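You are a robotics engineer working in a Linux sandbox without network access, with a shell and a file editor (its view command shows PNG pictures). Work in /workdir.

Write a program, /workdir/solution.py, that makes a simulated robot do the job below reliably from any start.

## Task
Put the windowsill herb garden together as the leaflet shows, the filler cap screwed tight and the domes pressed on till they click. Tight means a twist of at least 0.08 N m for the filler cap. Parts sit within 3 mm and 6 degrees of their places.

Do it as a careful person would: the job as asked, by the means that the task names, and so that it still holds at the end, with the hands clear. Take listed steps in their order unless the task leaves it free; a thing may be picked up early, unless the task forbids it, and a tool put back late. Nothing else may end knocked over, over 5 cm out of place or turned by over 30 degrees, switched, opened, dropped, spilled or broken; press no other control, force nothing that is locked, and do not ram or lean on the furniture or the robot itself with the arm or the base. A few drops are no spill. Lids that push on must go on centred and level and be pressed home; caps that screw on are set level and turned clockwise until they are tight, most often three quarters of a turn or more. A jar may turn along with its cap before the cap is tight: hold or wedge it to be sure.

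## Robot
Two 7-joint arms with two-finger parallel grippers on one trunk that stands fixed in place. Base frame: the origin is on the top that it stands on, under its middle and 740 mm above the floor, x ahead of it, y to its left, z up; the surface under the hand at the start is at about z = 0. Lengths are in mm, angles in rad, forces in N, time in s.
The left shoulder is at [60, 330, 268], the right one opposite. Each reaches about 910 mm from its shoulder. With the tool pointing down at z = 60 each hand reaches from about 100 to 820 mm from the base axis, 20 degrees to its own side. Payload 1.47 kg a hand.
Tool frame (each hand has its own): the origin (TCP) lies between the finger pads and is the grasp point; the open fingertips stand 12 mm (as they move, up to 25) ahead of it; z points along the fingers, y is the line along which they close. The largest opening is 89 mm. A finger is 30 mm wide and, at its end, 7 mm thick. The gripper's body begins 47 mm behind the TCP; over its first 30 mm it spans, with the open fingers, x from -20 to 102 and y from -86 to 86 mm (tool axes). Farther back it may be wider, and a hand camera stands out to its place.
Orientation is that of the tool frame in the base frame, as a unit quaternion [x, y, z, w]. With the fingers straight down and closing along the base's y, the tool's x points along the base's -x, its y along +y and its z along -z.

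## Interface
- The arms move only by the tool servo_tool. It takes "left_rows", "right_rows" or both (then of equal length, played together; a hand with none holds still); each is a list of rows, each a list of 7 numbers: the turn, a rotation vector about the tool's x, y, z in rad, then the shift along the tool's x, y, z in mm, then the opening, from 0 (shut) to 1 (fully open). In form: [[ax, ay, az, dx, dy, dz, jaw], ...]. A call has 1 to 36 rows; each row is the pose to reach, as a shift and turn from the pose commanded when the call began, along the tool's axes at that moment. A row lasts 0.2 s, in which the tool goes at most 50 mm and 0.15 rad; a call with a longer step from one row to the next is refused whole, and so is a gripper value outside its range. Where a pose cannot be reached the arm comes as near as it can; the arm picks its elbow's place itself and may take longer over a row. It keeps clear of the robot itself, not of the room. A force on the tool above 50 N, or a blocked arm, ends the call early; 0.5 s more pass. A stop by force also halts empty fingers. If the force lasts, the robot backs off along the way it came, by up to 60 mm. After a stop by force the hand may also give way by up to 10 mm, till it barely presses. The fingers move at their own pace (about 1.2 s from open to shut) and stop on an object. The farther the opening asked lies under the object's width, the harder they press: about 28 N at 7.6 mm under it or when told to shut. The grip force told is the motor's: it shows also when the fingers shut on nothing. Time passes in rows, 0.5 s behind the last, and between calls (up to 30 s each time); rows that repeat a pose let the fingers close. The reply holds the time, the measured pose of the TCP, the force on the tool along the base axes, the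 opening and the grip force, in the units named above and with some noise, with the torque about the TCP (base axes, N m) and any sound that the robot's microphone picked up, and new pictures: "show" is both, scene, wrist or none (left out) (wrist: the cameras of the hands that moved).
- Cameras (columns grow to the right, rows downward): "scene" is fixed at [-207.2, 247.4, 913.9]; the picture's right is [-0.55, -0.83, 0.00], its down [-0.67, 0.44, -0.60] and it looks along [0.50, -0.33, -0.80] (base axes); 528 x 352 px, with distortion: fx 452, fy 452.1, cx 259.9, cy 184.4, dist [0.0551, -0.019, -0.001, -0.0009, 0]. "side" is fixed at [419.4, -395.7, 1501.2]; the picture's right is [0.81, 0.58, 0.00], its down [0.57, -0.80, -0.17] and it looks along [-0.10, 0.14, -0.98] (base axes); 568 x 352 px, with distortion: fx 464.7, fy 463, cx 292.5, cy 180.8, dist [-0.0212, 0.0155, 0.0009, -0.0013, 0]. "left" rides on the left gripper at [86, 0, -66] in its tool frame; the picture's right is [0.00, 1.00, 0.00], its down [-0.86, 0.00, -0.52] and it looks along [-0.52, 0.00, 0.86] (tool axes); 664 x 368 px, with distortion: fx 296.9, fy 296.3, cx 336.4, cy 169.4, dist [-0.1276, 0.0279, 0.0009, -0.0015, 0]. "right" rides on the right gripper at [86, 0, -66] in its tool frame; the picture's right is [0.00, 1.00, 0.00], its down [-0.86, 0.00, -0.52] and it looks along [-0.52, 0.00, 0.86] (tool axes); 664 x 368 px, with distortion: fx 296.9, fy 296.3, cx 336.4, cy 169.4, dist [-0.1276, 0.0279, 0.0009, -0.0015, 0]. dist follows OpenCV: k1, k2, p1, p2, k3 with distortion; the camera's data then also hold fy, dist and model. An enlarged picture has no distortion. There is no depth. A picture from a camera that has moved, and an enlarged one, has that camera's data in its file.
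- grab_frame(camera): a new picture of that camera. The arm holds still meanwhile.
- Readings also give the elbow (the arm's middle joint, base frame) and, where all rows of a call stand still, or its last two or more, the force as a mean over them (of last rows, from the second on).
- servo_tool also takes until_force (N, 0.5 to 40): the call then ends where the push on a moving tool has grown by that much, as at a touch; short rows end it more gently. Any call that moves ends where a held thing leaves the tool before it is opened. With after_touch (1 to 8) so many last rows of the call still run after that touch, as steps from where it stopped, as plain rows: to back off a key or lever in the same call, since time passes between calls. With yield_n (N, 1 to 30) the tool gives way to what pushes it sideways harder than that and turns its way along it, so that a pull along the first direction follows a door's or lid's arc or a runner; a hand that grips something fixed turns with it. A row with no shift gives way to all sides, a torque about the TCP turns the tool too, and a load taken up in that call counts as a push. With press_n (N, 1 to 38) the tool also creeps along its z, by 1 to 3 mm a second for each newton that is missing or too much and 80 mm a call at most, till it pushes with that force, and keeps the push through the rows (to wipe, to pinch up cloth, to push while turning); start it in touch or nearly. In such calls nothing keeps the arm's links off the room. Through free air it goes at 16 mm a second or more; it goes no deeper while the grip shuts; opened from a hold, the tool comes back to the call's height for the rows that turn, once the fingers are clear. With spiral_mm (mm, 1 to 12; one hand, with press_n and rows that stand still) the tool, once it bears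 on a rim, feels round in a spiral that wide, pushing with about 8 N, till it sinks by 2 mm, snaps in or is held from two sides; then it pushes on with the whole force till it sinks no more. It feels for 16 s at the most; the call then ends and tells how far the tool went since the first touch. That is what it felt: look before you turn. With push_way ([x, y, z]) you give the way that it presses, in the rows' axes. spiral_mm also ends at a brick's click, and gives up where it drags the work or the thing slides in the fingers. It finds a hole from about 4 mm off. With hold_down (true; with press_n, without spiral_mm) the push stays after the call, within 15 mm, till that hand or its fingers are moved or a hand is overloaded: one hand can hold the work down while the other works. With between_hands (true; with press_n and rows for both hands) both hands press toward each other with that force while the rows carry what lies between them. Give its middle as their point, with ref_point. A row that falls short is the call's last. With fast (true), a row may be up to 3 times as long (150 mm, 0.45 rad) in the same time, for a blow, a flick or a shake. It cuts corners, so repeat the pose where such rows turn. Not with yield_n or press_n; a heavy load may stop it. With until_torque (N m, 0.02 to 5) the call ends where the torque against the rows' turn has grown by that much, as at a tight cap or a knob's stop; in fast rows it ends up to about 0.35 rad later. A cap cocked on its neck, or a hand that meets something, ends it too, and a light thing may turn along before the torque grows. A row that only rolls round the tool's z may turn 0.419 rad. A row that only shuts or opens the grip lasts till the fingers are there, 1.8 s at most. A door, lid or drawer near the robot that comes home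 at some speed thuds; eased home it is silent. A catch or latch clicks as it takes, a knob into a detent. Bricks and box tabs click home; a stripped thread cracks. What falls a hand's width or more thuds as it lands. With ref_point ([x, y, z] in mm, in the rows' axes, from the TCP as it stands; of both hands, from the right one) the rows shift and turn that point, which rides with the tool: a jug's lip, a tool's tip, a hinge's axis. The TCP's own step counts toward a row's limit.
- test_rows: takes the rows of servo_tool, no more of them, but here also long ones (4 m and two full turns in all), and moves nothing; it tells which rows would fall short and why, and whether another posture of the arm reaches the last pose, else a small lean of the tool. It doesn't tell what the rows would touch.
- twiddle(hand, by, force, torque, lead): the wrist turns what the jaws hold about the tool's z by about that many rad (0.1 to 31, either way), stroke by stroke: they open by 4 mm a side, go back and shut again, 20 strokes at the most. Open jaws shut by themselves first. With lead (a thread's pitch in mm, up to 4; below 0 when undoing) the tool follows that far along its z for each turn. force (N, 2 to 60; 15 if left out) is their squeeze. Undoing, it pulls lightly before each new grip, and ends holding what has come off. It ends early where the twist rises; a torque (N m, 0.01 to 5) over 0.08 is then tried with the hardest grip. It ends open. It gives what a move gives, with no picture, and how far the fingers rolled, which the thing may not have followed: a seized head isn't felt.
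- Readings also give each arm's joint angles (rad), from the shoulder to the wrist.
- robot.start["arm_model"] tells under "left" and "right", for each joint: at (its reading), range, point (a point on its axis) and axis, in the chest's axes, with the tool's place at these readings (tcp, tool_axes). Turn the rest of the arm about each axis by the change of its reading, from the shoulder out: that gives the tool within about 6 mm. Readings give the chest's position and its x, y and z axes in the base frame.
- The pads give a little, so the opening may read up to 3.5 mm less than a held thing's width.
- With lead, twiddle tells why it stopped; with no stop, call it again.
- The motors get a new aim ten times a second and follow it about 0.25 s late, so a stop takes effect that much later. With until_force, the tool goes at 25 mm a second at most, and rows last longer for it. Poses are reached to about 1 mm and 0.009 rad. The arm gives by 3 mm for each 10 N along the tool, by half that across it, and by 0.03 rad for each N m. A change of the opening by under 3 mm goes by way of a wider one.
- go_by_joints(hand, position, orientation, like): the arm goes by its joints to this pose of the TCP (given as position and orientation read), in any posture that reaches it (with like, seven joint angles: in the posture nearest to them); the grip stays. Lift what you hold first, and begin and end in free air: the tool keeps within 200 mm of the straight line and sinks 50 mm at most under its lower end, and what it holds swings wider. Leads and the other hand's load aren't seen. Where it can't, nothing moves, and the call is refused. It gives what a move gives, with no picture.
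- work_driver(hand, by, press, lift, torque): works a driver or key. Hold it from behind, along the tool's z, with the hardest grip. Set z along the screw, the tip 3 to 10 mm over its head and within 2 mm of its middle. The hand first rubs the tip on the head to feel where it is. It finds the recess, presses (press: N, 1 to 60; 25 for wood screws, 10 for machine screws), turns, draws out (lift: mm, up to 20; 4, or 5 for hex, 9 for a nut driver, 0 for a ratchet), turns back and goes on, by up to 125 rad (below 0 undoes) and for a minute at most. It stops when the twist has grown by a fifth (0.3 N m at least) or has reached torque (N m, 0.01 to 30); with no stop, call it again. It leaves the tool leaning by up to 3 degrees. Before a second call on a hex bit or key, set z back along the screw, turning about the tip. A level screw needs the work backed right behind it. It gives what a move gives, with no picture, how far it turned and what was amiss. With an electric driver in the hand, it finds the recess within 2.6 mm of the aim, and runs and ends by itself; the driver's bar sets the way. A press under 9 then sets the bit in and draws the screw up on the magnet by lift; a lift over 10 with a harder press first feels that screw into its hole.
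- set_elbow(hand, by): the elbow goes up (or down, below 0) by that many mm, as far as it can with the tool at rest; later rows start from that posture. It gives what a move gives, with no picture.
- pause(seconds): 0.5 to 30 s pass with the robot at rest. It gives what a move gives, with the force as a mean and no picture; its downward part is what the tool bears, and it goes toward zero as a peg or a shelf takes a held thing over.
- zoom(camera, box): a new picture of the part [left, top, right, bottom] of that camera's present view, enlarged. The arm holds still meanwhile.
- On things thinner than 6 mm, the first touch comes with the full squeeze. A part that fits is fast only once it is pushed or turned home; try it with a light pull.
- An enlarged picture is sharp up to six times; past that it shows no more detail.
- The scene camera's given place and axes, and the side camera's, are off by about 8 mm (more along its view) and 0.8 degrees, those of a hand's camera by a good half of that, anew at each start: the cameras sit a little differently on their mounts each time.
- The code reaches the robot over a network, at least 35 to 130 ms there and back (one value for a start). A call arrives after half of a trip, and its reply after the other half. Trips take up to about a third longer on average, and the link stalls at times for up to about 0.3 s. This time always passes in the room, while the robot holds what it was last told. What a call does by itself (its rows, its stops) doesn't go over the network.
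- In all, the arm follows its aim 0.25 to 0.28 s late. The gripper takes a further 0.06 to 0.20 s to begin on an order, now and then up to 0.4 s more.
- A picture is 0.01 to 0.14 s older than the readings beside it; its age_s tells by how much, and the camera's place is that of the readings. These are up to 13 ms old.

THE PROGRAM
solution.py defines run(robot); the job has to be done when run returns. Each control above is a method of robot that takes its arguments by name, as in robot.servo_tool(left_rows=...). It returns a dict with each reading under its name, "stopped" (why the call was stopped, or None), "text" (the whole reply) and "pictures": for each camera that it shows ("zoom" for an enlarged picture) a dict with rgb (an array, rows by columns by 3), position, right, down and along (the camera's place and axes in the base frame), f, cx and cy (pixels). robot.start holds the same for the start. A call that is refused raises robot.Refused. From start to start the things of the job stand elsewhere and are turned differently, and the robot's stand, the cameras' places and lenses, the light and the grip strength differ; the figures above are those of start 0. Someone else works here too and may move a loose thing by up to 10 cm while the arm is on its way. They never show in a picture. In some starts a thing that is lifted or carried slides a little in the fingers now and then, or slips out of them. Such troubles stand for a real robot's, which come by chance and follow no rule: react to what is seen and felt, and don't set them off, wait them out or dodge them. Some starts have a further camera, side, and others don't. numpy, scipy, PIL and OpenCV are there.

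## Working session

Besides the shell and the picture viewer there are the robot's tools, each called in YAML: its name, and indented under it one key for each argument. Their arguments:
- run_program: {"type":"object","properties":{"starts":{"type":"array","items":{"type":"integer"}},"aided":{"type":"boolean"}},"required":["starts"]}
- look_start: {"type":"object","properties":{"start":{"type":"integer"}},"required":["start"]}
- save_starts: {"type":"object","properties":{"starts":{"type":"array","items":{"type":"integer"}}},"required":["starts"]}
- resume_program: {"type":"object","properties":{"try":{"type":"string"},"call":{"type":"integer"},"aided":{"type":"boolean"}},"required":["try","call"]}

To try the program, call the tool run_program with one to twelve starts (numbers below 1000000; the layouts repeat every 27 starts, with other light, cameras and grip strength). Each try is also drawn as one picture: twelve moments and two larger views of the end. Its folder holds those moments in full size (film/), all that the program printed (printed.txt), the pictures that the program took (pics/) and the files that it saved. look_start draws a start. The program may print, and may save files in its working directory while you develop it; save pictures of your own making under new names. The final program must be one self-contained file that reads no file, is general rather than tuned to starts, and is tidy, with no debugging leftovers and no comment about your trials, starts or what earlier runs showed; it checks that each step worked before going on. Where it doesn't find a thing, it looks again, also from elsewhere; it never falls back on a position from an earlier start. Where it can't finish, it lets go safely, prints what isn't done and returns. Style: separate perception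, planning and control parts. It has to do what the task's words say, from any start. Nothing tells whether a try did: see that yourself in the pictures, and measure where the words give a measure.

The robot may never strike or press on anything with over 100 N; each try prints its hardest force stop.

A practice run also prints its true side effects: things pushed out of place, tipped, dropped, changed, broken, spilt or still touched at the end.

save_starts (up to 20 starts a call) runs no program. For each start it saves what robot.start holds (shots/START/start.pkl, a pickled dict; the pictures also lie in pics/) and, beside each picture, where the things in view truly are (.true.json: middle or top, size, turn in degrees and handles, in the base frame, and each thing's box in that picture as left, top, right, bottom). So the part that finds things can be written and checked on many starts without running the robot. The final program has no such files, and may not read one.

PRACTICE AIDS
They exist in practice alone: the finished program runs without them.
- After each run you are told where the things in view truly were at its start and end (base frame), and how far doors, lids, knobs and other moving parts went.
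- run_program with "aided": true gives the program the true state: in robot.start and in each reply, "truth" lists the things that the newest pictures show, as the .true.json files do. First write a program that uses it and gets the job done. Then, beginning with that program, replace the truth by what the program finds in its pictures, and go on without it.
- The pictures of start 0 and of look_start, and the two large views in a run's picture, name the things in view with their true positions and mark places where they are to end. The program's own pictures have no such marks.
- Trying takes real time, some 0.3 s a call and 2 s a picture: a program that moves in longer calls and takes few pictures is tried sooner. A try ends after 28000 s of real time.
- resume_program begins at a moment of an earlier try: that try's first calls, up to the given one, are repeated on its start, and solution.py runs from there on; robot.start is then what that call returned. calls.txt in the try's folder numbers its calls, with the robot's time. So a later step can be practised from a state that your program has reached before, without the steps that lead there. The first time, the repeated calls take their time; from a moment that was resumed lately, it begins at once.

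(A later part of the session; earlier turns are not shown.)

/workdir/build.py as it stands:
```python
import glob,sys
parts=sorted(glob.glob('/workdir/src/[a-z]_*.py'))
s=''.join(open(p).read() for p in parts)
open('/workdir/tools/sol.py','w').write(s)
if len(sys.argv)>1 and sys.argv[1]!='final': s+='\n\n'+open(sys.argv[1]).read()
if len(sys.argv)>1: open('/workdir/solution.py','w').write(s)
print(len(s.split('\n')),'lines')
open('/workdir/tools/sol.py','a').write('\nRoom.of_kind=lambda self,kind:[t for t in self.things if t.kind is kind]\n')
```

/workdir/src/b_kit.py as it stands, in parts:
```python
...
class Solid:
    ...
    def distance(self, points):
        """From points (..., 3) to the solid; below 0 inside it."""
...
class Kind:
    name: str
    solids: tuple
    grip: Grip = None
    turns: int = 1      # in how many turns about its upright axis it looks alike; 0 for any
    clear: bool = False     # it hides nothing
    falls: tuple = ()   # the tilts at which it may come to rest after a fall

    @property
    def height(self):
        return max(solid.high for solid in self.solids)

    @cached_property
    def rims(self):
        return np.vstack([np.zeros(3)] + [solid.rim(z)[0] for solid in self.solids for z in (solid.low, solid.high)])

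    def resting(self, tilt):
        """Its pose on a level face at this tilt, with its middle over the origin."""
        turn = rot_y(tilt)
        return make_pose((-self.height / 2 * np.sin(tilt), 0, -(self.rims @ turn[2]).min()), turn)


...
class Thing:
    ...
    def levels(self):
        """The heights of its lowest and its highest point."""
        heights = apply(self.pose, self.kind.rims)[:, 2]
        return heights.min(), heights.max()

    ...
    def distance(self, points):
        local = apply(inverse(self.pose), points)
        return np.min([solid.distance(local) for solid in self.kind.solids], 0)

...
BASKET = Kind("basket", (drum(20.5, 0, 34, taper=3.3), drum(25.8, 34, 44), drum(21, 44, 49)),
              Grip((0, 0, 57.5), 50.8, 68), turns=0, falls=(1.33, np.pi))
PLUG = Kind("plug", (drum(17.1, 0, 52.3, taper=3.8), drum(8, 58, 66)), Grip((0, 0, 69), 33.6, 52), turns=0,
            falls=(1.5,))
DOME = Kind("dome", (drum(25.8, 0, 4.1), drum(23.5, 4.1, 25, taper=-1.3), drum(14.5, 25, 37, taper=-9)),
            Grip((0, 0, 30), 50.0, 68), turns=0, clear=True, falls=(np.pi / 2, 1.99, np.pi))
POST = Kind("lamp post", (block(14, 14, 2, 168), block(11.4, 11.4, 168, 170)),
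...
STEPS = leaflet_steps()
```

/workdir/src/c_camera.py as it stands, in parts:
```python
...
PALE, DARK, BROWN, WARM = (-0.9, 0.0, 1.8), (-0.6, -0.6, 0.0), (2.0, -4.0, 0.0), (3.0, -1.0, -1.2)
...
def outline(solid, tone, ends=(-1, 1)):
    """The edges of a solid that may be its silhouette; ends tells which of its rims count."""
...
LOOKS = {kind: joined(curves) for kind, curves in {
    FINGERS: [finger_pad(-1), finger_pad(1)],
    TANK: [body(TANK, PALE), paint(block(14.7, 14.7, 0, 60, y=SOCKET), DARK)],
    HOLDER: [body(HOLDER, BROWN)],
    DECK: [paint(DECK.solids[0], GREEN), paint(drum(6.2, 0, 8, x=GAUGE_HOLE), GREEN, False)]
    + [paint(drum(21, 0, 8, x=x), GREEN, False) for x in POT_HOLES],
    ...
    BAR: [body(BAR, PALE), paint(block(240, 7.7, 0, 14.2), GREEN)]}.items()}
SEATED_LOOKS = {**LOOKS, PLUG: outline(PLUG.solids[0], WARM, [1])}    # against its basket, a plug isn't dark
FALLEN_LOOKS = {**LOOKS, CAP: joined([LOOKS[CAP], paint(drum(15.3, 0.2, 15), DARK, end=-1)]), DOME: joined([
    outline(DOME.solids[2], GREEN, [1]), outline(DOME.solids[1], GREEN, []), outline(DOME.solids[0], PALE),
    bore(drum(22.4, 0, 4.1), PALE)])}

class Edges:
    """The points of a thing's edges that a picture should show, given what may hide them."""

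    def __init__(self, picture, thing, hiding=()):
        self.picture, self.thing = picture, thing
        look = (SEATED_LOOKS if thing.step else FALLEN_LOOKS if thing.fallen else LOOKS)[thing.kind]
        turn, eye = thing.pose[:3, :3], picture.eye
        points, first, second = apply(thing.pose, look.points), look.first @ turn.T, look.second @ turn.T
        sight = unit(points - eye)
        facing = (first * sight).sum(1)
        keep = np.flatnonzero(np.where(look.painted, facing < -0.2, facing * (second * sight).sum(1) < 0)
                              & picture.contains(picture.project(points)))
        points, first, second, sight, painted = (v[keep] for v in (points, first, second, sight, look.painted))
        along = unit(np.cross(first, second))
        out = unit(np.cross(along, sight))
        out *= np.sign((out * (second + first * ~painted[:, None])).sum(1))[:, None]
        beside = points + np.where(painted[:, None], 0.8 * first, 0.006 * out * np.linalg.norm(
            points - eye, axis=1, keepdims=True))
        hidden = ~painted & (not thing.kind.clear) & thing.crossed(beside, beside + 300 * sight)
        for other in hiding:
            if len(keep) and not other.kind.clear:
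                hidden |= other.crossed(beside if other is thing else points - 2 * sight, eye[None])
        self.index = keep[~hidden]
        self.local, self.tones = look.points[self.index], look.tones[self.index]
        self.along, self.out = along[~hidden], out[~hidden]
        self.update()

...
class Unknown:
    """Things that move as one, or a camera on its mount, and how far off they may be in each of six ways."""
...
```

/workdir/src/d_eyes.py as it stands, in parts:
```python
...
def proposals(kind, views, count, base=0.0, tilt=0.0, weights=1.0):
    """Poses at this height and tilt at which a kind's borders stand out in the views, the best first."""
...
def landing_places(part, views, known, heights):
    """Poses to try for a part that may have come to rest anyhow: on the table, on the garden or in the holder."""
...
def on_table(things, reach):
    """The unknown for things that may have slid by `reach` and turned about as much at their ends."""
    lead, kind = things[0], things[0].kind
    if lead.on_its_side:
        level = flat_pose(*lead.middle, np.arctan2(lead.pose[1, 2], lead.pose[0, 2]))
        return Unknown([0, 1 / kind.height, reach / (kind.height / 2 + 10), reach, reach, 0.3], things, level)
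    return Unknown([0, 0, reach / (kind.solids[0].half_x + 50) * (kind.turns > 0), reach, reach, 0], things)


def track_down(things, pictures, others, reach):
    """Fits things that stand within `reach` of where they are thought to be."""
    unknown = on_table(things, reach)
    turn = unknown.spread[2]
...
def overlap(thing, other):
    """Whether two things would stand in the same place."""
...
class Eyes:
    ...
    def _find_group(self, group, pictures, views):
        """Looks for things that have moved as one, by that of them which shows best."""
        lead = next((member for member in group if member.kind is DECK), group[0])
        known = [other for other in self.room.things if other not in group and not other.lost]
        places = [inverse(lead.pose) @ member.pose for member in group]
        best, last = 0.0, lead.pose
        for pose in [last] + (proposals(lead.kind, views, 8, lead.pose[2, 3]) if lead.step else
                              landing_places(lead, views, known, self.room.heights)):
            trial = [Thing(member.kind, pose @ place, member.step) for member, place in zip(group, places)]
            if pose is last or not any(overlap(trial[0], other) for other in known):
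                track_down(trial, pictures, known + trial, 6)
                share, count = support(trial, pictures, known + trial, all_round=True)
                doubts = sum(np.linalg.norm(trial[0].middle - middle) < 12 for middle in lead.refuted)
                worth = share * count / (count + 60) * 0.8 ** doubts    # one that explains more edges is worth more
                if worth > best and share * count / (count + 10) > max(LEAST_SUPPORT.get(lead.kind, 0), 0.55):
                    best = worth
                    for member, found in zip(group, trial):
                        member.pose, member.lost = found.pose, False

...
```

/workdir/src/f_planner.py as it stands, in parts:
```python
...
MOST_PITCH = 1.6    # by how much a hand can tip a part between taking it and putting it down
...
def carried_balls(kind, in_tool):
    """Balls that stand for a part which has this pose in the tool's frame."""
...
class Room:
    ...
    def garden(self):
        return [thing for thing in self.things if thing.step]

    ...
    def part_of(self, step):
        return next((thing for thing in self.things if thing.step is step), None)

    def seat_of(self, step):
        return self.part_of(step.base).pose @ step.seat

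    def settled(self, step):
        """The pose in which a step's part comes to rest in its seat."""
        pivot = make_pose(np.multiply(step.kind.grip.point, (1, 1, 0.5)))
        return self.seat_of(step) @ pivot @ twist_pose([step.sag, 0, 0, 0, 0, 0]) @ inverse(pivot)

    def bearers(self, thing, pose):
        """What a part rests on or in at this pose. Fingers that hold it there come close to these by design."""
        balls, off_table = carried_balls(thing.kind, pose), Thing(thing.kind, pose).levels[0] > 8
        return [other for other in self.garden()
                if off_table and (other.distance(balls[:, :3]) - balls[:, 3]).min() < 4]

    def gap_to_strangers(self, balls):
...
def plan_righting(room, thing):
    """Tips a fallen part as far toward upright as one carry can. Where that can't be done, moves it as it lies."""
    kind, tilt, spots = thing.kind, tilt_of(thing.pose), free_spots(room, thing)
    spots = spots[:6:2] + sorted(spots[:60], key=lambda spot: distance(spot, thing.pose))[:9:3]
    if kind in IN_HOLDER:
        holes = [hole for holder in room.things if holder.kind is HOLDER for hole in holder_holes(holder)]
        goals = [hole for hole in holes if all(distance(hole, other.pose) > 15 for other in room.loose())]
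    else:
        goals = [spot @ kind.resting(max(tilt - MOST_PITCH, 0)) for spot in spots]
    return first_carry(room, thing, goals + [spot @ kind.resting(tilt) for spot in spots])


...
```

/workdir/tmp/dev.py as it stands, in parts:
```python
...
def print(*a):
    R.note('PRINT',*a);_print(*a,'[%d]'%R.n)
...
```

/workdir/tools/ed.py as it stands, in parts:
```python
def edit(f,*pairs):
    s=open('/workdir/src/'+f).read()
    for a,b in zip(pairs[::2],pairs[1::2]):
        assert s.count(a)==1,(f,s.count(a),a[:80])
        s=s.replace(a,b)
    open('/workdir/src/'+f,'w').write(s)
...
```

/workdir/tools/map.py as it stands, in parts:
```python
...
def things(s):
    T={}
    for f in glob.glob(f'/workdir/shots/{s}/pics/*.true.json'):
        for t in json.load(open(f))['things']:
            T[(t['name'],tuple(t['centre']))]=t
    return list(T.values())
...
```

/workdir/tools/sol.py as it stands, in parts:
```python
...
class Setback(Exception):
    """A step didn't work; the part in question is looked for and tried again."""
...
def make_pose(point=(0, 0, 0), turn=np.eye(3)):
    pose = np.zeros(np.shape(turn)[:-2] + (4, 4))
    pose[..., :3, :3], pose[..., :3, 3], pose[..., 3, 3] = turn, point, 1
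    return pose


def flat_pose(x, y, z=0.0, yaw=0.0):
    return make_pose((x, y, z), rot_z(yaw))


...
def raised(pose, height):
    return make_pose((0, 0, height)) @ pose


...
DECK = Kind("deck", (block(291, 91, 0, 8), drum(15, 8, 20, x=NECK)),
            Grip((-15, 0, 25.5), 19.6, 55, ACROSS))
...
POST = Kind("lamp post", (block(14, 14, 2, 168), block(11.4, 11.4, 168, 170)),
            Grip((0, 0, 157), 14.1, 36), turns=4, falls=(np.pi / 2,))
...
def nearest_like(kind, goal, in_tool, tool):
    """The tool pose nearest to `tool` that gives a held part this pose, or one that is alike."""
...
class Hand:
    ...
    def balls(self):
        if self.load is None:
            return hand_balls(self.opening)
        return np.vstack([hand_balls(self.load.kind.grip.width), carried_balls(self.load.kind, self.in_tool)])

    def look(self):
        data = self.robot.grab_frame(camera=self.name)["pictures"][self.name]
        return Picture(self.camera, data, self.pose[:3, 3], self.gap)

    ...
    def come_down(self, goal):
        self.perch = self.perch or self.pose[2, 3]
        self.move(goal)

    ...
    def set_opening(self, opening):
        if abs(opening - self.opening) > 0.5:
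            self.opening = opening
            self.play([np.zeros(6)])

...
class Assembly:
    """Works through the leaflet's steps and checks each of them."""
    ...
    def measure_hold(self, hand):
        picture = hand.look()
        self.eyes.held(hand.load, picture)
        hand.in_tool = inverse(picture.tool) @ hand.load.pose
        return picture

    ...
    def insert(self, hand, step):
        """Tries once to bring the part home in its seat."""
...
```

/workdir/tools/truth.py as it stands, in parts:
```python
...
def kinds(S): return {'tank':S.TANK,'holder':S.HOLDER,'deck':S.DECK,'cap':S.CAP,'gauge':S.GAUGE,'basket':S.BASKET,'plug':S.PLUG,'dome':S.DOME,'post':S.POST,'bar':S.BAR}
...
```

```bash
cd /workdir; grep -E "PRINT|again|locate|held" runs/021_start42/trace.txt | cut -c1-130; tail -22 runs/021_start42/trace.txt | cut -c1-200
```

```text
PRINT from 180 to 90
   > locate dome 0.00/96 err [  20.  -235.5   -5.5] tilt 180.0/114 BIG
PRINT SB the dome isn't where it was
   > again lost=False dome 0.88/154 err [-0.2  1.7  0.1] tilt 113.9/114 BIG
PRINT from 114 to 95
   > locate dome 0.87/104 err [0.3 0.7 0.1] tilt 113.6/114
   > locate dome 0.85/104 err [-0.   0.8  0.2] tilt 113.8/114
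   > held d[-0.   0.   0.1] p0.1 dome 0.85/88 err [-0.3  0.4  0.9] tilt 113.8/113
   > held d[ 0.1 -0.   0. ] p0.0 dome 0.58/88 err [-0.2 -0.9  1.2] tilt 94.9/94
   > held d[-0.2 -0.   0.2] p-0.0 dome 0.50/88 err [0.2 0.4 0.3] tilt 95.3/95
PRINT    held (np.float64(0.0), 94, 25.0) open (np.float64(34.0), 180, 18.0) 2s (np.float64(34.0), 180, 18.0)
PRINT    up (np.float64(34.0), 180, 18.0)
   > again lost=False dome 0.69/200 err [-0.5  0.5  0.5] tilt 180.0/180
PRINT from 180 to 103
   > locate dome 0.91/96 err [-0.1  0.3  0.5] tilt 180.0/180
   > locate dome 0.90/96 err [-0.1 -0.1  0.5] tilt 180.0/180
   > held d[-0.4  0.  -0.1] p0.1 dome 0.44/84 err [-0.1 -0.2  1. ] tilt 179.9/180
   > held d[-0.2  0.   0.1] p0.0 dome 0.56/84 err [ 0.3 -0.5  0. ] tilt 103.1/103
   > held d[ 0.1 -0.   0. ] p-0.0 dome 0.63/84 err [0.3 0.  0.7] tilt 103.0/103
PRINT    held (np.float64(0.0), 103, 26.0) open (np.float64(32.0), 177, 19.0) 2s (np.float64(32.0), 180, 18.0)
PRINT    up (np.float64(32.0), 180, 18.0)
   > again lost=False dome 0.71/208 err [-0.5  1.   0.5] tilt 180.0/180
PRINT from 180 to 114
   > locate dome 0.56/104 err [0.1 1.  0.5] tilt 180.0/180
   > locate dome 0.02/117 err [-39.9 -41.    0.5] tilt 180.0/180 BIG
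PRINT SB the dome isn't where it was
   > again lost=False dome 0.87/208 err [-0.6  0.6  0.5] tilt 180.0/180
PRINT from 180 to 114
   > locate dome 0.63/104 err [-0.1 -0.4  0.5] tilt 180.0/180
   > locate dome 0.55/110 err [-0.4 -0.4  0.5] tilt 180.0/180
   > held d[-0.1 -0.  -0.1] p0.1 dome 0.52/104 err [-0.7 -0.4  0.1] tilt 179.8/180
   > held d[ 0.2 -0.   0.2] p0.1 dome 0.24/102 err [-0.7 -0.2  1. ] tilt 114.0/118
   > held d[ 0.  -0.  -0.1] p-0.0 dome 0.32/103 err [-1.2 -0.9  0.5] tilt 114.0/118 BIG
PRINT    held (np.float64(2.0), 118, 25.0) open (np.float64(5.0), 116, 24.0) 2s (np.float64(5.0), 115, 24.0)
PRINT    up (np.float64(7.0), 114, 24.0)
   > again lost=False dome 0.76/245 err [-1.1  0.7  0.1] tilt 114.1/114
PRINT from 114 to 83
   > locate dome 0.45/124 err [-0.9  0.9  0.2] tilt 114.0/114
   > locate dome 0.37/127 err [-0.   1.3  0.2] tilt 113.0/114
   > held d[0.1 0.  0. ] p0.1 dome 0.14/119 err [0.7 0.1 0.3] tilt 112.8/113
   > held d[0.1 0.1 0.1] p0.0 dome 0.13/119 err [-0.5 -0.2 -0.2] tilt 82.9/83
   > held d[-0.1  0.1 -0. ] p-0.1 dome 0.17/119 err [ 0.5 -0.2 -0.6] tilt 83.5/84
PRINT    held (np.float64(0.0), 84, 26.0) open (np.float64(37.0), 175, 19.0) 2s (np.float64(37.0), 180, 18.0)
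PRINT    up (np.float64(37.0), 180, 18.0)
   > again lost=False dome 0.74/200 err [0.2 0.3 0.5] tilt 180.0/180
PRINT from 180 to 74
   > locate dome 0.83/104 err [0.5 0.6 0.5] tilt 180.0/180
   > locate dome 0.65/104 err [0.8 0.3 0.5] tilt 180.0/180
   > held d[ 0.2 -0.   0.1] p-0.0 dome 0.41/92 err [0.4 0.6 0.7] tilt 180.0/180
   > held d[ 0.2  0.  -0. ] p0.0 dome 0.29/92 err [0.3 0.3 0.2] tilt 74.4/74
   > held d[-0.  -0.   0.1] p-0.1 dome 0.26/92 err [-0.4 -0.2  0.1] tilt 74.8/74
PRINT    held (np.float64(19.0), 116, 25.0) open (np.float64(17.0), 114, 24.0) 2s (np.float64(17.0), 114, 24.0)
PRINT    up (np.float64(19.0), 114, 24.0)
   > again lost=False dome 0.78/244 err [0.1 0.5 0.1] tilt 113.9/114
PRINT from 114 to 90
   > locate dome 0.65/127 err [ 0.6 -1.1  0.1] tilt 114.0/114
   > locate dome 0.37/126 err [ 0.2 -0.4  0. ] tilt 115.3/114
   > held d[-0.5  0.   0.3] p-0.4 dome 0.35/116 err [ 0.6 -0.3  0.4] tilt 115.6/114
   > held d[-0.1 -0.1 -0. ] p-0.1 dome 0.15/116 err [-0.8 -0.9  0.5] tilt 89.9/88
   > held d[-0.1  0.  -0.1] p-0.1 dome 0.09/116 err [-0.8 -1.3  0.2] tilt 90.3/88 BIG
PRINT    held (np.float64(2.0), 87, 25.0) open (np.float64(38.0), 173, 19.0) 2s (np.float64(37.0), 180, 18.0)
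PRINT    up (np.float64(37.0), 180, 18.0)
   > again lost=False dome 0.79/208 err [-0.6  1.4  0.5] tilt 180.0/180 BIG
PRINT from 180 to 114
   > locate dome 0.54/104 err [ 0.4 -0.2  0.5] tilt 180.0/180
   > locate dome 0.41/110 err [-0.4  0.5  0.5] tilt 180.0/180
   > held d[ 0.5 -0.1  0. ] p-0.1 dome 0.60/107 err [ 0.1 -0.1  0.4] tilt 179.8/179
294 go_by l 1216.6 [406.1, 178.6, 162.2] F [0.4, 0.2, 0.7] T [0.0, 0.0, 0.02] gap 0.0 dq0.04  ['heard: thud', 'stopped (left hand)
PRINT SB the dome isn't in the fingers
277 go_by l 1193.9 [99.2, 748.9, 377.4] F [-0.5, 1.1, 0.4] T [0.01, 0.0, -0.01] gap 67.8 dq0.00  
278 go_by l 1196.8 [457.7, 514.4, 362.1] F [0.6, -0.1, 0.0] T [0.02, -0.01, 0.01] gap 67.8 dq0.00  
279 go_by l 1199.0 [428.3, 66.8, 348.5] F [1.0, 0.6, -0.2] T [-0.01, 0.03, -0.03] gap 67.8 dq0.00  
280 go_by l 1200.5 [428.6, 67.5, 149.4] F [-0.4, 0.5, 0.4] T [0.02, 0.0, 0.0] gap 67.8 dq0.01  
281 test l None ['every row is in reach']
282 pic left pick dome
   > locate dome 0.54/104 err [ 0.4 -0.2  0.5] tilt 180.0/180
283 servo l 1202.7 [429.5, 63.8, 70.9] F [-0.4, -0.9, 0.8] T [-0.01, 0.02, -0.01] gap 67.8 rows3 [0.0, 0.01, -0.0, 18.53, -2.84, 76.07, 0.76]  
284 pic left pick dome
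   > locate dome 0.41/110 err [-0.4  0.5  0.5] tilt 180.0/180
285 servo l 1203.8 [430.0, 65.7, 65.7] F [0.0, 0.0, -0.7] T [0.01, -0.02, -0.02] gap 67.8 rows2 [-0.0, -0.0, 0.0, 1.67, 1.68, 5.54, 0.76]  
286 servo l 1205.8 [428.3, 65.3, 38.0] F [0.0, 0.1, 0.5] T [-0.02, 0.0, -0.01] gap 67.8 rows7 [-0.0, -0.0, 0.0, 7.35, -0.17, 25.87, 0.76] {'until_force': 5} 
287 servo l 1206.8 [430.5, 65.6, 38.9] F [0.7, 0.3, 0.1] T [-0.01, 0.02, 0.0] gap 67.8 rows2 [-0.0, -0.0, 0.0, -1.12, 0.17, -0.56, 0.76] {'until_force': 5} 
288 servo l 1207.9 [429.1, 65.3, 38.2] F [-0.1, 0.4, 0.2] T [-0.03, -0.02, 0.01] gap 67.8 rows2 [-0.0, -0.0, 0.0, 1.24, -0.13, -0.23, 0.76] {'until_force': 5} 
289 servo l 1208.9 [429.1, 65.6, 39.0] F [0.3, 1.1, 0.3] T [0.03, -0.02, 0.01] gap 67.8 rows2 [0.01, -0.0, -0.0, -0.29, 0.17, -0.56, 0.76] {'until_force': 5} 
290 servo l 1210.8 [429.1, 65.6, 39.0] F [-0.4, 0.2, 1.3] T [-0.01, -0.02, 0.04] gap 50.7 rows1 [0.0, 0.0, 0.0, 0.0, 0.0, 0.0, 0.0]  
291 servo l 1212.2 [426.1, 65.5, 72.6] F [-0.3, -0.4, 0.4] T [0.0, 0.02, 0.0] gap 50.7 rows4 [-0.0, 0.0, -0.0, -8.62, -0.08, -33.92, 0.0]  
292 servo l 1213.4 [430.0, 66.0, 153.0] F [-0.4, 0.5, -0.2] T [-0.02, 0.0, 0.01] gap 50.5 rows3 [-0.0, 0.0, -0.0, -21.81, -0.08, -73.7, 0.0]  
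293 pic left pick dome
   > held d[ 0.5 -0.1  0. ] p-0.1 dome 0.60/107 err [ 0.1 -0.1  0.4] tilt 179.8/179
294 go_by l 1216.6 [406.1, 178.6, 162.2] F [0.4, 0.2, 0.7] T [0.0, 0.0, 0.02] gap 0.0 dq0.04  ['heard: thud', 'stopped (left hand): the held thing left the tool; the commanded pose is now the measured
PRINT SB the dome isn't in the fingers
```

```bash
cd /workdir; cat > tmp/e1.py <<'E'
import sys;sys.path.insert(0,'tools')
from ed import edit
edit('src/b_kit.py','falls=(np.pi / 2, 1.99, np.pi))','falls=(1.99, np.pi / 2, np.pi))',
 "# the tilts at which it may come to rest after a fall","# the tilts at which it may come to rest after a fall, first the one on its side",
'''    @property
    def middle(self):''','''    @property
    def aloft(self):
        """It stands neither on the table nor in the holder."""
        return self.levels[0] > 8

    @property
    def middle(self):''')
edit('src/f_planner.py','''        goals = [spot @ kind.resting(max(tilt - MOST_PITCH, 0)) for spot in spots]
''','''        least = max(tilt - MOST_PITCH, 0)
        goals = [spot @ kind.resting(least if least < 0.6 else max(least, kind.falls[0])) for spot in spots]
''','''"""Tips a fallen part as far toward upright as one carry can. Where that can't be done, moves it as it lies."""''',
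'''"""Tips a fallen part upright, or one that is upside down onto its side. Failing that, moves it as it lies."""''',
'''        balls, off_table = carried_balls(thing.kind, pose), Thing(thing.kind, pose).levels[0] > 8
        return [other for other in self.garden()
                if off_table and (other.distance(balls[:, :3]) - balls[:, 3]).min() < 4]
''','''        balls, aloft = carried_balls(thing.kind, pose), Thing(thing.kind, pose).aloft
        return [other for other in self.garden() if aloft and (other.distance(balls[:, :3]) - balls[:, 3]).min() < 4]
''','''    def settled(self, step):''','''    def open_seats(self, kind):
        return [self.seat_of(step) for step in STEPS
                if step.kind is kind and self.part_of(step.base) and not self.part_of(step)]

    def settled(self, step):''')
edit('src/c_camera.py','''SEATED_LOOKS = {**LOOKS, PLUG: outline(PLUG.solids[0], WARM, [1])}    # against its basket, a plug isn't dark
''','''POTTED_PLUG = outline(PLUG.solids[0], WARM, [1])    # against its basket, a plug isn't dark
''','''class Edges:''','''def look_of(thing, others):
    if thing.kind is PLUG and any(other.kind is BASKET and other.distance(thing.middle) < 3 for other in others):
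        return POTTED_PLUG
    return (FALLEN_LOOKS if thing.fallen else LOOKS)[thing.kind]


class Edges:''','''        look = (SEATED_LOOKS if thing.step else FALLEN_LOOKS if thing.fallen else LOOKS)[thing.kind]
''','''        look = look_of(thing, hiding)
''')
edit('src/d_eyes.py','''    """The unknown for things that may have slid by `reach` and turned about as much at their ends."""
    lead, kind = things[0], things[0].kind
    if lead.on_its_side:
        level = flat_pose(*lead.middle, np.arctan2(lead.pose[1, 2], lead.pose[0, 2]))
        return Unknown([0, 1 / kind.height, reach / (kind.height / 2 + 10), reach, reach, 0.3], things, level)
    return Unknown([0, 0, reach / (kind.solids[0].half_x + 50) * (kind.turns > 0), reach, reach, 0], things)
''','''    """The unknown for things that may have slid by `reach` and turned about as much at their ends.
    What lies loose on the garden may also rest higher or lower, and if it is long, at a slant."""
    lead, kind = things[0], things[0].kind
    rise = 3.0 if lead.aloft else 0.0
    if lead.on_its_side:
        level = flat_pose(*lead.middle, np.arctan2(lead.pose[1, 2], lead.pose[0, 2]))
        return Unknown([0, (1 + rise) / kind.height, reach / (kind.height / 2 + 10), reach, reach, 0.3 + rise],
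                       things, level)
    slant = rise / 100 if kind.turns == 1 else 0
    return Unknown([slant, slant, reach / (kind.solids[0].half_x + 50) * (kind.turns > 0), reach, reach, rise], things)
''','''        best, last = 0.0, lead.pose
        for pose in [last] + (proposals(lead.kind, views, 8, lead.pose[2, 3]) if lead.step else
                              landing_places(lead, views, known, self.room.heights)):
            trial = [Thing(member.kind, pose @ place, member.step) for member, place in zip(group, places)]
            if pose is last or not any(overlap(trial[0], other) for other in known):
''','''        best, likely = 0.0, [lead.pose] + self.room.open_seats(lead.kind)
        others = (proposals(lead.kind, views, 8, lead.pose[2, 3]) if lead.step else
                  landing_places(lead, views, known, self.room.heights))
        for i, pose in enumerate(likely + others):
            trial = [Thing(member.kind, pose @ place, member.step) for member, place in zip(group, places)]
            if i < len(likely) or not any(overlap(trial[0], other) for other in known):
''')
E
python3 tmp/e1.py; cat tmp/drop.py | head -50; cat tmp/v7.py; python3 build.py
```

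```text
import sys,time,os,traceback;sys.path.insert(0,'/workdir/tools')
from rec import Rec,Watchdog
import truth as TR, types
S=types.SimpleNamespace(**globals())
np.set_printoptions(precision=1,suppress=True,linewidth=200)
_print=print
def print(*a):
    R.note('PRINT',*a);_print(*a,'[%d]'%R.n)
def versus(tag,thing,pics,others,limit=1.5):
    sh,n=support([thing],pics,others);k=thing.kind;ex=''
    c=[t for t in R.last.get('truth',[]) if TR.kinds(S).get(t['name'].split()[-1]) is k]
    mid=apply(thing.pose,{BAR:[0,29.3,13],TANK:[0,14,30],GAUGE:[0,0,40.5],CAP:[0,0,8],DOME:[0,0,18.5]}.get(k,[0,0,k.height/2]))
    if c:
        t=min(c,key=lambda t:np.linalg.norm(t['centre']-mid));d=mid-t['centre']
        ex='err %s tilt %.1f/%s'%(d,np.degrees(tilt_of(thing.pose)),t['tilt'])+(' yaw %.1f'%np.degrees(wrap(k.turns*(yaw_of(thing.pose)-np.radians(t['yaw'])))/k.turns) if k.turns else '')
        if np.linalg.norm(d[:2])>limit or abs(d[2])>2.5: ex+=' BIG'
    R.note('   >',tag,k.name,'%.2f/%d'%(sh,n),ex)
def spy(name,after):
    fn=getattr(Eyes,name)
    def f(self,*a):
        before=[(t.kind.name,t.pose.copy(),t.step and STEPS.index(t.step),t.lost) for t in self.room.things]
        idx=[next((i for i,t in enumerate(self.room.things) if t is x),None) for x in a]
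        R.before=before;R.state(name,before,idx,{h:(c.error,c.table) for h,c in self.cameras.items()})
        p0=a[0].pose.copy() if isinstance(a[0],Thing) else None
        try: return fn(self,*a)
        finally: after(self,p0,*a)
    setattr(Eyes,name,f)
spy('locate',lambda s,p0,t,p,r:versus('locate',t,[p],s.room.things))
def _held(s,p0,t,p):
    d=twist_of(inverse(p.tool)@t.pose@inverse(p0)@p.tool);versus('held d%s p%.1f'%(d[3:],np.degrees(d[1])),t,[p],s.room.things)
spy('held',_held)
spy('seat',lambda s,p0,st,p:versus('base g%.2f'%support(s.room.garden(),[p],s.room.things)[0],s.room.part_of(st.base),[p],s.room.things))
spy('is_seated',lambda s,p0,t,ps:versus('seated %s'%twist_of(inverse(s.room.seat_of(t.step))@t.pose)[3:],t,ps,s.room.things))
spy('find_again',lambda s,p0,ps:[versus('again lost=%s'%t.lost,t,ps,s.room.things) for t,p in zip(s.room.things,R.before) if t.lost or p[3] or np.abs(t.pose-p[1]).max()>1e-6])
def _stock(s,p0,ps):
    import pickle;pickle.dump(s.room.heights,open('heights.pkl','wb'))
    R.note('   > stock',' '.join('%s %.2f'%(t.kind.name[-4:],support([t],ps,s.room.things)[0]) for t in s.room.things),[twist_of(c.error)*[57,57,57,1,1,1] for c in s.cameras.values()])
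spy('take_stock',_stock)
def labelled(name):
    fn=getattr(Assembly,name)
    def f(self,*a):
        old=R.label;k=next((getattr(x,'thing',x).kind.name for x in a if hasattr(getattr(x,'thing',x),'kind')),'');R.label=name+' '+k;R.note('==',R.label)
        try: return fn(self,*a)
        finally: R.label=old
    setattr(Assembly,name,f)
for n in('survey','pick','put_in','set_down','search_for'): labelled(n)

def truly(kind,near):
    c=[t for t in R.last.get('truth',[]) if TR.kinds(S).get(t['name'].split()[-1]) is kind]
    return [(t['centre'],t['tilt']) for t in sorted(c,key=lambda t:np.linalg.norm(t['centre']-near))[:1]]
import sys;sys.path.insert(0,'tools')
from pv import *
run=sys.argv[1];R=Run(run);H=pickle.load(open('runs/%s/heights.pkl'%run,'rb'));ims=[]
for st in [s for s in rec.load('runs/'+run,'states') if s[1]=='find_again'][:int(sys.argv[2])]:
    E,_,P=replay(R,st);room=E.room;t=[t for t in room.things if t.lost][0];ps=[p for p in R.P if p.n<=st[0]][-2:]
    known=[o for o in room.things if not o.lost];views=[S.TopView(p) for p in ps];res=[]
    print('from',t.middle.round(),[p.eye.round() for p in ps])
    for pose in S.landing_places(t,views,known,H):
        x=S.Thing(t.kind,pose)
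        if any(S.overlap(x,o) for o in known): continue
        S.track_down([x],ps,known+[x],6);sh,n=S.support([x],ps,known+[x]);res.append((sh*n/(n+60),sh,n,x,any(S.overlap(x,o) for o in known)))
    res.sort(key=lambda r:-r[0])
    for w,sh,n,x,ov in res[:4]: print('  %.2f %.2f/%d'%(w,sh,n),x.middle.round(),'tilt %.0f'%np.degrees(S.tilt_of(x.pose)),ov)
    for p in ps:
        c=p.project(res[0][3].middle[None])[0];ims.append(cv2.resize(overlay(p,[res[0][3]],known,2,[c[0]-80,c[1]-80,c[0]+80,c[1]+80]),(320,320)))
cv2.imwrite('tmp/a.png',np.hstack(ims)[...,::-1])
2101 linesTraceback (most recent call last):
  File "/workdir/tmp/e1.py", line 3, in <module>
    edit('src/b_kit.py','falls=(np.pi / 2, 1.99, np.pi))','falls=(1.99, np.pi / 2, np.pi))',
    ~~~~^^^^^^^^^^^^^^^^^^^^^^^^^^^^^^^^^^^^^^^^^^^^^^^^^^^^^^^^^^^^^^^^^^^^^^^^^^^^^^^^^^^^
     "# the tilts at which it may come to rest after a fall","# the tilts at which it may come to rest after a fall, first the one on its side",
     ^^^^^^^^^^^^^^^^^^^^^^^^^^^^^^^^^^^^^^^^^^^^^^^^^^^^^^^^^^^^^^^^^^^^^^^^^^^^^^^^^^^^^^^^^^^^^^^^^^^^^^^^^^^^^^^^^^^^^^^^^^^^^^^^^^^^^^^^^^^
    ...<6 lines>...
        @property
        ^^^^^^^^^
        def middle(self):''')
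        ^^^^^^^^^^^^^^^^^^^^^
  File "/workdir/tools/ed.py", line 2, in edit
    s=open('/workdir/src/'+f).read()
      ~~~~^^^^^^^^^^^^^^^^^^^
FileNotFoundError: [Errno 2] No such file or directory: '/workdir/src/src/b_kit.py'
```

```bash
cd /workdir; sed -i "s#'src/#'#g" tmp/e1.py; python3 tmp/e1.py; cp tmp/dev.py tmp/drop2.py; cat >> tmp/drop2.py <<'E'

def truly(kind,near):
    c=[t for t in R.last.get('truth',[]) if TR.kinds(S).get(t['name'].split()[-1]) is kind]
    return [((np.array(t['centre'])-near).round().tolist(),t['tilt']) for t in sorted(c,key=lambda t:np.linalg.norm(t['centre']-near))[:1]]
_put_in=Assembly.put_in
DROPPED=set()
def put_in(self,hand,step):
    i=STEPS.index(step)
    if i in DROPPED or i in (5,8,11): return _put_in(self,hand,step)
    DROPPED.add(i);rnd=np.random.default_rng(int(abs(self.room.things[0].pose[0,3])*10)+i)
    seat=self.eyes.seat(step,self.measure_hold(hand));g=nearest_like(step.kind,seat,hand.in_tool,hand.pose)
    h=rnd.uniform(step.depth+18,max(hand.pose[2,3]-g[2,3],step.depth+20));off=rnd.normal(0,1.5,2)
    hand.come_down(make_pose((*off,h))@g)
    t=hand.load;hand.load=None;hand.set_opening(t.kind.grip.width+5);R.pause(seconds=1);hand.set_opening(0)
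    t.lost=True;t.pose=raised(t.pose,-t.levels[0]);hand.look()
    print('DROP',t.kind.name,'h%.0f'%h,truly(t.kind,Thing(t.kind,seat).middle))
    raise Setback('dropped')
Assembly.put_in=put_in
_do=Assembly.do
def do(self,step):
    try: _do(self,step)
    except Setback as e:
        print('FAILED',e)
        if step.kind in (DECK,BASKET,POST): raise
Assembly.do=do
ATTEMPTS=6
E
python3 build.py tmp/drop2.py
```

```text
2200 lines
```

run_program:
  starts: [45,36]
  aided: true

```text
start 45: the program ran to its end; ended at 468 s after 374 calls; force stops 15, the hardest at 60 N; side effects: hg cap is still touched; picture: runs/022_start45/film.png
truly, at the start (base frame, mm): garden tank middle [97.0, -164.0, 30.0], turned -171.0 degrees; garden deck middle [385.0, -286.0, 10.0], turned -91.0 degrees; plant basket middle [91.0, 49.0, 25.0], turned -112.0 degrees; seedling plug middle [85.0, -22.0, 33.0], turned -168.0 degrees; plant basket middle [247.0, 180.0, 25.0], turned 41.0 degrees; seedling plug middle [550.0, -69.0, 33.0], turned -149.0 degrees; plant basket middle [187.0, 18.0, 25.0], turned -120.0 degrees; seedling plug middle [447.0, -61.0, 33.0], turned -38.0 degrees; water gauge middle [217.0, -326.0, 46.0], turned -102.0 degrees; lamp post middle [285.0, -341.0, 90.0], turned -102.0 degrees; lamp bar middle [294.0, -608.0, 13.0], turned 166.0 degrees; filler cap middle [269.0, -434.0, 8.0], turned 19.0 degrees; dome middle [275.0, -3.0, 18.0], turned -144.0 degrees; dome middle [403.0, 58.0, 18.0], turned -103.0 degrees; dome middle [349.0, 192.0, 18.0], turned 141.0 degrees; garden leaflet middle [563.0, -332.0, 133.0], turned -89.0 degrees
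truly, at the end (base frame, mm): garden tank middle [98.0, -165.0, 30.0], turned -171.0 degrees; garden deck middle [457.0, 385.0, 145.0], turned -13.0 degrees; plant basket middle [91.0, 49.0, 25.0], turned -112.0 degrees; seedling plug middle [85.0, -22.0, 33.0], turned -168.0 degrees; plant basket middle [247.0, 180.0, 25.0], turned 41.0 degrees; seedling plug middle [550.0, -69.0, 33.0], turned -149.0 degrees; plant basket middle [187.0, 18.0, 25.0], turned -120.0 degrees; seedling plug middle [531.0, 84.0, 16.0], turned -169.0 degrees; water gauge middle [217.0, -326.0, 46.0], turned -102.0 degrees; lamp post middle [285.0, -341.0, 90.0], turned -102.0 degrees; lamp bar middle [294.0, -608.0, 13.0], turned 166.0 degrees; filler cap middle [569.0, 361.0, 162.0], turned 46.0 degrees; dome middle [259.0, 0.0, 18.0], turned -137.0 degrees; dome middle [479.0, 100.0, 18.0], turned -156.0 degrees; dome middle [344.0, 251.0, 18.0], turned 174.0 degrees; panel holder middle [265.0, 380.0, 13.0], turned -90.0 degrees
DROP deck h42 [([5.0, 0.0, 4.0], 2)] [63]
Setback: dropped. [63]
DROP filler cap h77 [([0.0, -0.0, 5.0], 0)] [143]
Setback: dropped. [143]
Setback: the tank isn't where it was. [189]
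Setback: the left arm doesn't reach the place for the filler cap. [199]
Setback: the left arm doesn't reach the place for the filler cap. [210]
Setback: the left arm doesn't reach the place for the filler cap. [218]
Setback: the left arm doesn't reach the place for the filler cap. [229]
FAILED the filler cap couldn't be put in [229]
Setback: the left arm doesn't reach the place for the filler cap. [240]
Setback: the left arm doesn't reach the place for the filler cap. [251]
Setback: the left arm doesn't reach the place for the filler cap. [262]
Setback: the left arm doesn't reach the place for the filler cap. [273]
Setback: the left arm doesn't reach the place for the filler cap. [284]
Setback: the left arm doesn't reach the place for the filler cap. [292]
FAILED the water gauge couldn't be put in [292]
Setback: the left arm doesn't reach the place for the filler cap. [303]
Setback: the left arm doesn't reach the place for the filler cap. [314]
Setback: the left arm doesn't reach the place for the filler cap. [325]
Setback: the left arm doesn't reach the place for the filler cap. [336]
Setback: the left arm doesn't reach the place for the filler cap. [347]
Setback: the left arm doesn't reach the place for the filler cap. [358]
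FAILED the basket couldn't be put in [358]
Giving up: the basket couldn't be put in. [358]
Setback: the left arm doesn't reach the place for the filler cap. [369]
Setback: the left arm was stopped on its way. [370]
Not done: a filler cap isn't put in; a water gauge isn't put in; a basket isn't put in; a basket isn't put in; a basket isn't put in; a plug isn't put in; a plug isn't put in; a plug isn't put in; a dome isn't put in; a dome isn't put in; a dome isn't put in; a lamp post isn't put in; a lamp bar isn't put in. [370]

start 36: the program ran to its end; ended at 2601 s after 1298 calls; force stops 0; side effects: none; picture: runs/022_start36/film.png
truly, at the start (base frame, mm): garden tank middle [131.0, -150.0, 30.0], turned -2.0 degrees; garden deck middle [413.0, -87.0, 10.0], turned -82.0 degrees; plant basket middle [256.0, 167.0, 25.0], turned -112.0 degrees; seedling plug middle [258.0, 392.0, 33.0], turned 58.0 degrees; plant basket middle [220.0, 277.0, 25.0], turned -105.0 degrees; seedling plug middle [345.0, 118.0, 33.0], turned 35.0 degrees; plant basket middle [247.0, 42.0, 25.0], turned -149.0 degrees; seedling plug middle [355.0, 203.0, 33.0], turned 118.0 degrees; water gauge middle [383.0, -291.0, 46.0], turned -86.0 degrees; lamp post middle [452.0, -286.0, 90.0], turned -86.0 degrees; lamp bar middle [310.0, -446.0, 13.0], turned 2.0 degrees; filler cap middle [247.0, -290.0, 8.0], turned 19.0 degrees; dome middle [311.0, 270.0, 18.0], turned 9.0 degrees; dome middle [463.0, 152.0, 18.0], turned -90.0 degrees; dome middle [591.0, 209.0, 18.0], turned 12.0 degrees; post holder middle [417.0, -288.0, 17.0], turned -86.0 degrees
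truly, at the end (base frame, mm): garden tank middle [131.0, -150.0, 30.0], turned -2.0 degrees; garden deck middle [298.0, -59.0, 10.0], turned -7.0 degrees; plant basket middle [256.0, 167.0, 25.0], turned -112.0 degrees; seedling plug middle [258.0, 392.0, 33.0], turned 58.0 degrees; plant basket middle [220.0, 277.0, 25.0], turned -105.0 degrees; seedling plug middle [345.0, 118.0, 33.0], turned 35.0 degrees; plant basket middle [234.0, 51.0, 25.0], turned -169.0 degrees; seedling plug middle [355.0, 203.0, 33.0], turned 118.0 degrees; water gauge middle [382.0, -293.0, 46.0], turned -86.0 degrees; lamp post middle [451.0, -287.0, 90.0], turned -85.0 degrees; lamp bar middle [310.0, -446.0, 13.0], turned 2.0 degrees; filler cap middle [251.0, -165.0, 16.0], turned 48.0 degrees; dome middle [311.0, 270.0, 18.0], turned 9.0 degrees; dome middle [463.0, 152.0, 18.0], turned -90.0 degrees; dome middle [591.0, 209.0, 18.0], turned 12.0 degrees; post holder middle [416.0, -290.0, 17.0], turned -85.0 degrees
DROP deck h29 [([1.0, 1.0, 0.0], 0)] [58]
Setback: dropped. [58]
DROP filler cap h69 [([1.0, 0.0, 5.0], 0)] [135]
Setback: dropped. [135]
Setback: the tank isn't where it was. [170]
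Setback: the filler cap isn't where it was. [234]
Setback: the tank isn't where it was. [415]
Setback: the filler cap doesn't sit right. [462]
FAILED the filler cap couldn't be put in [462]
Setback: the tank isn't where it was. [575]
Setback: the tank isn't where it was. [709]
Setback: the tank isn't where it was. [826]
Setback: the tank isn't where it was. [944]
Setback: the tank isn't where it was. [1061]
Setback: the tank isn't where it was. [1179]
FAILED the water gauge couldn't be put in [1179]
CRASH ", line 2165, in f
    try: return fn(self,*a)
                ~~^^^^^^^^^
  File "solution.py", line 1900, in pick
    self.eyes.locate(thing, hand.look(), 3)
                            ~~~~~~~~~^^
  File "solution.py", line 1672, in look
    data = self.robot.grab_frame(camera=self.name)["pictures"][self.name]
           ~~~~~~~~~~~~~~~~~~~~~^^^^^^^^^^^^^^^^^^
  File "/workdir/tools/rec.py", line 26, in call
    if s.tries>1600 or s.last.get('time',0)>2600: s.note('WATCHDOG');raise Watchdog()
                                                                     ^^^^^^^^^^^^^^^^
rec.Watchdog
 [1296]
```

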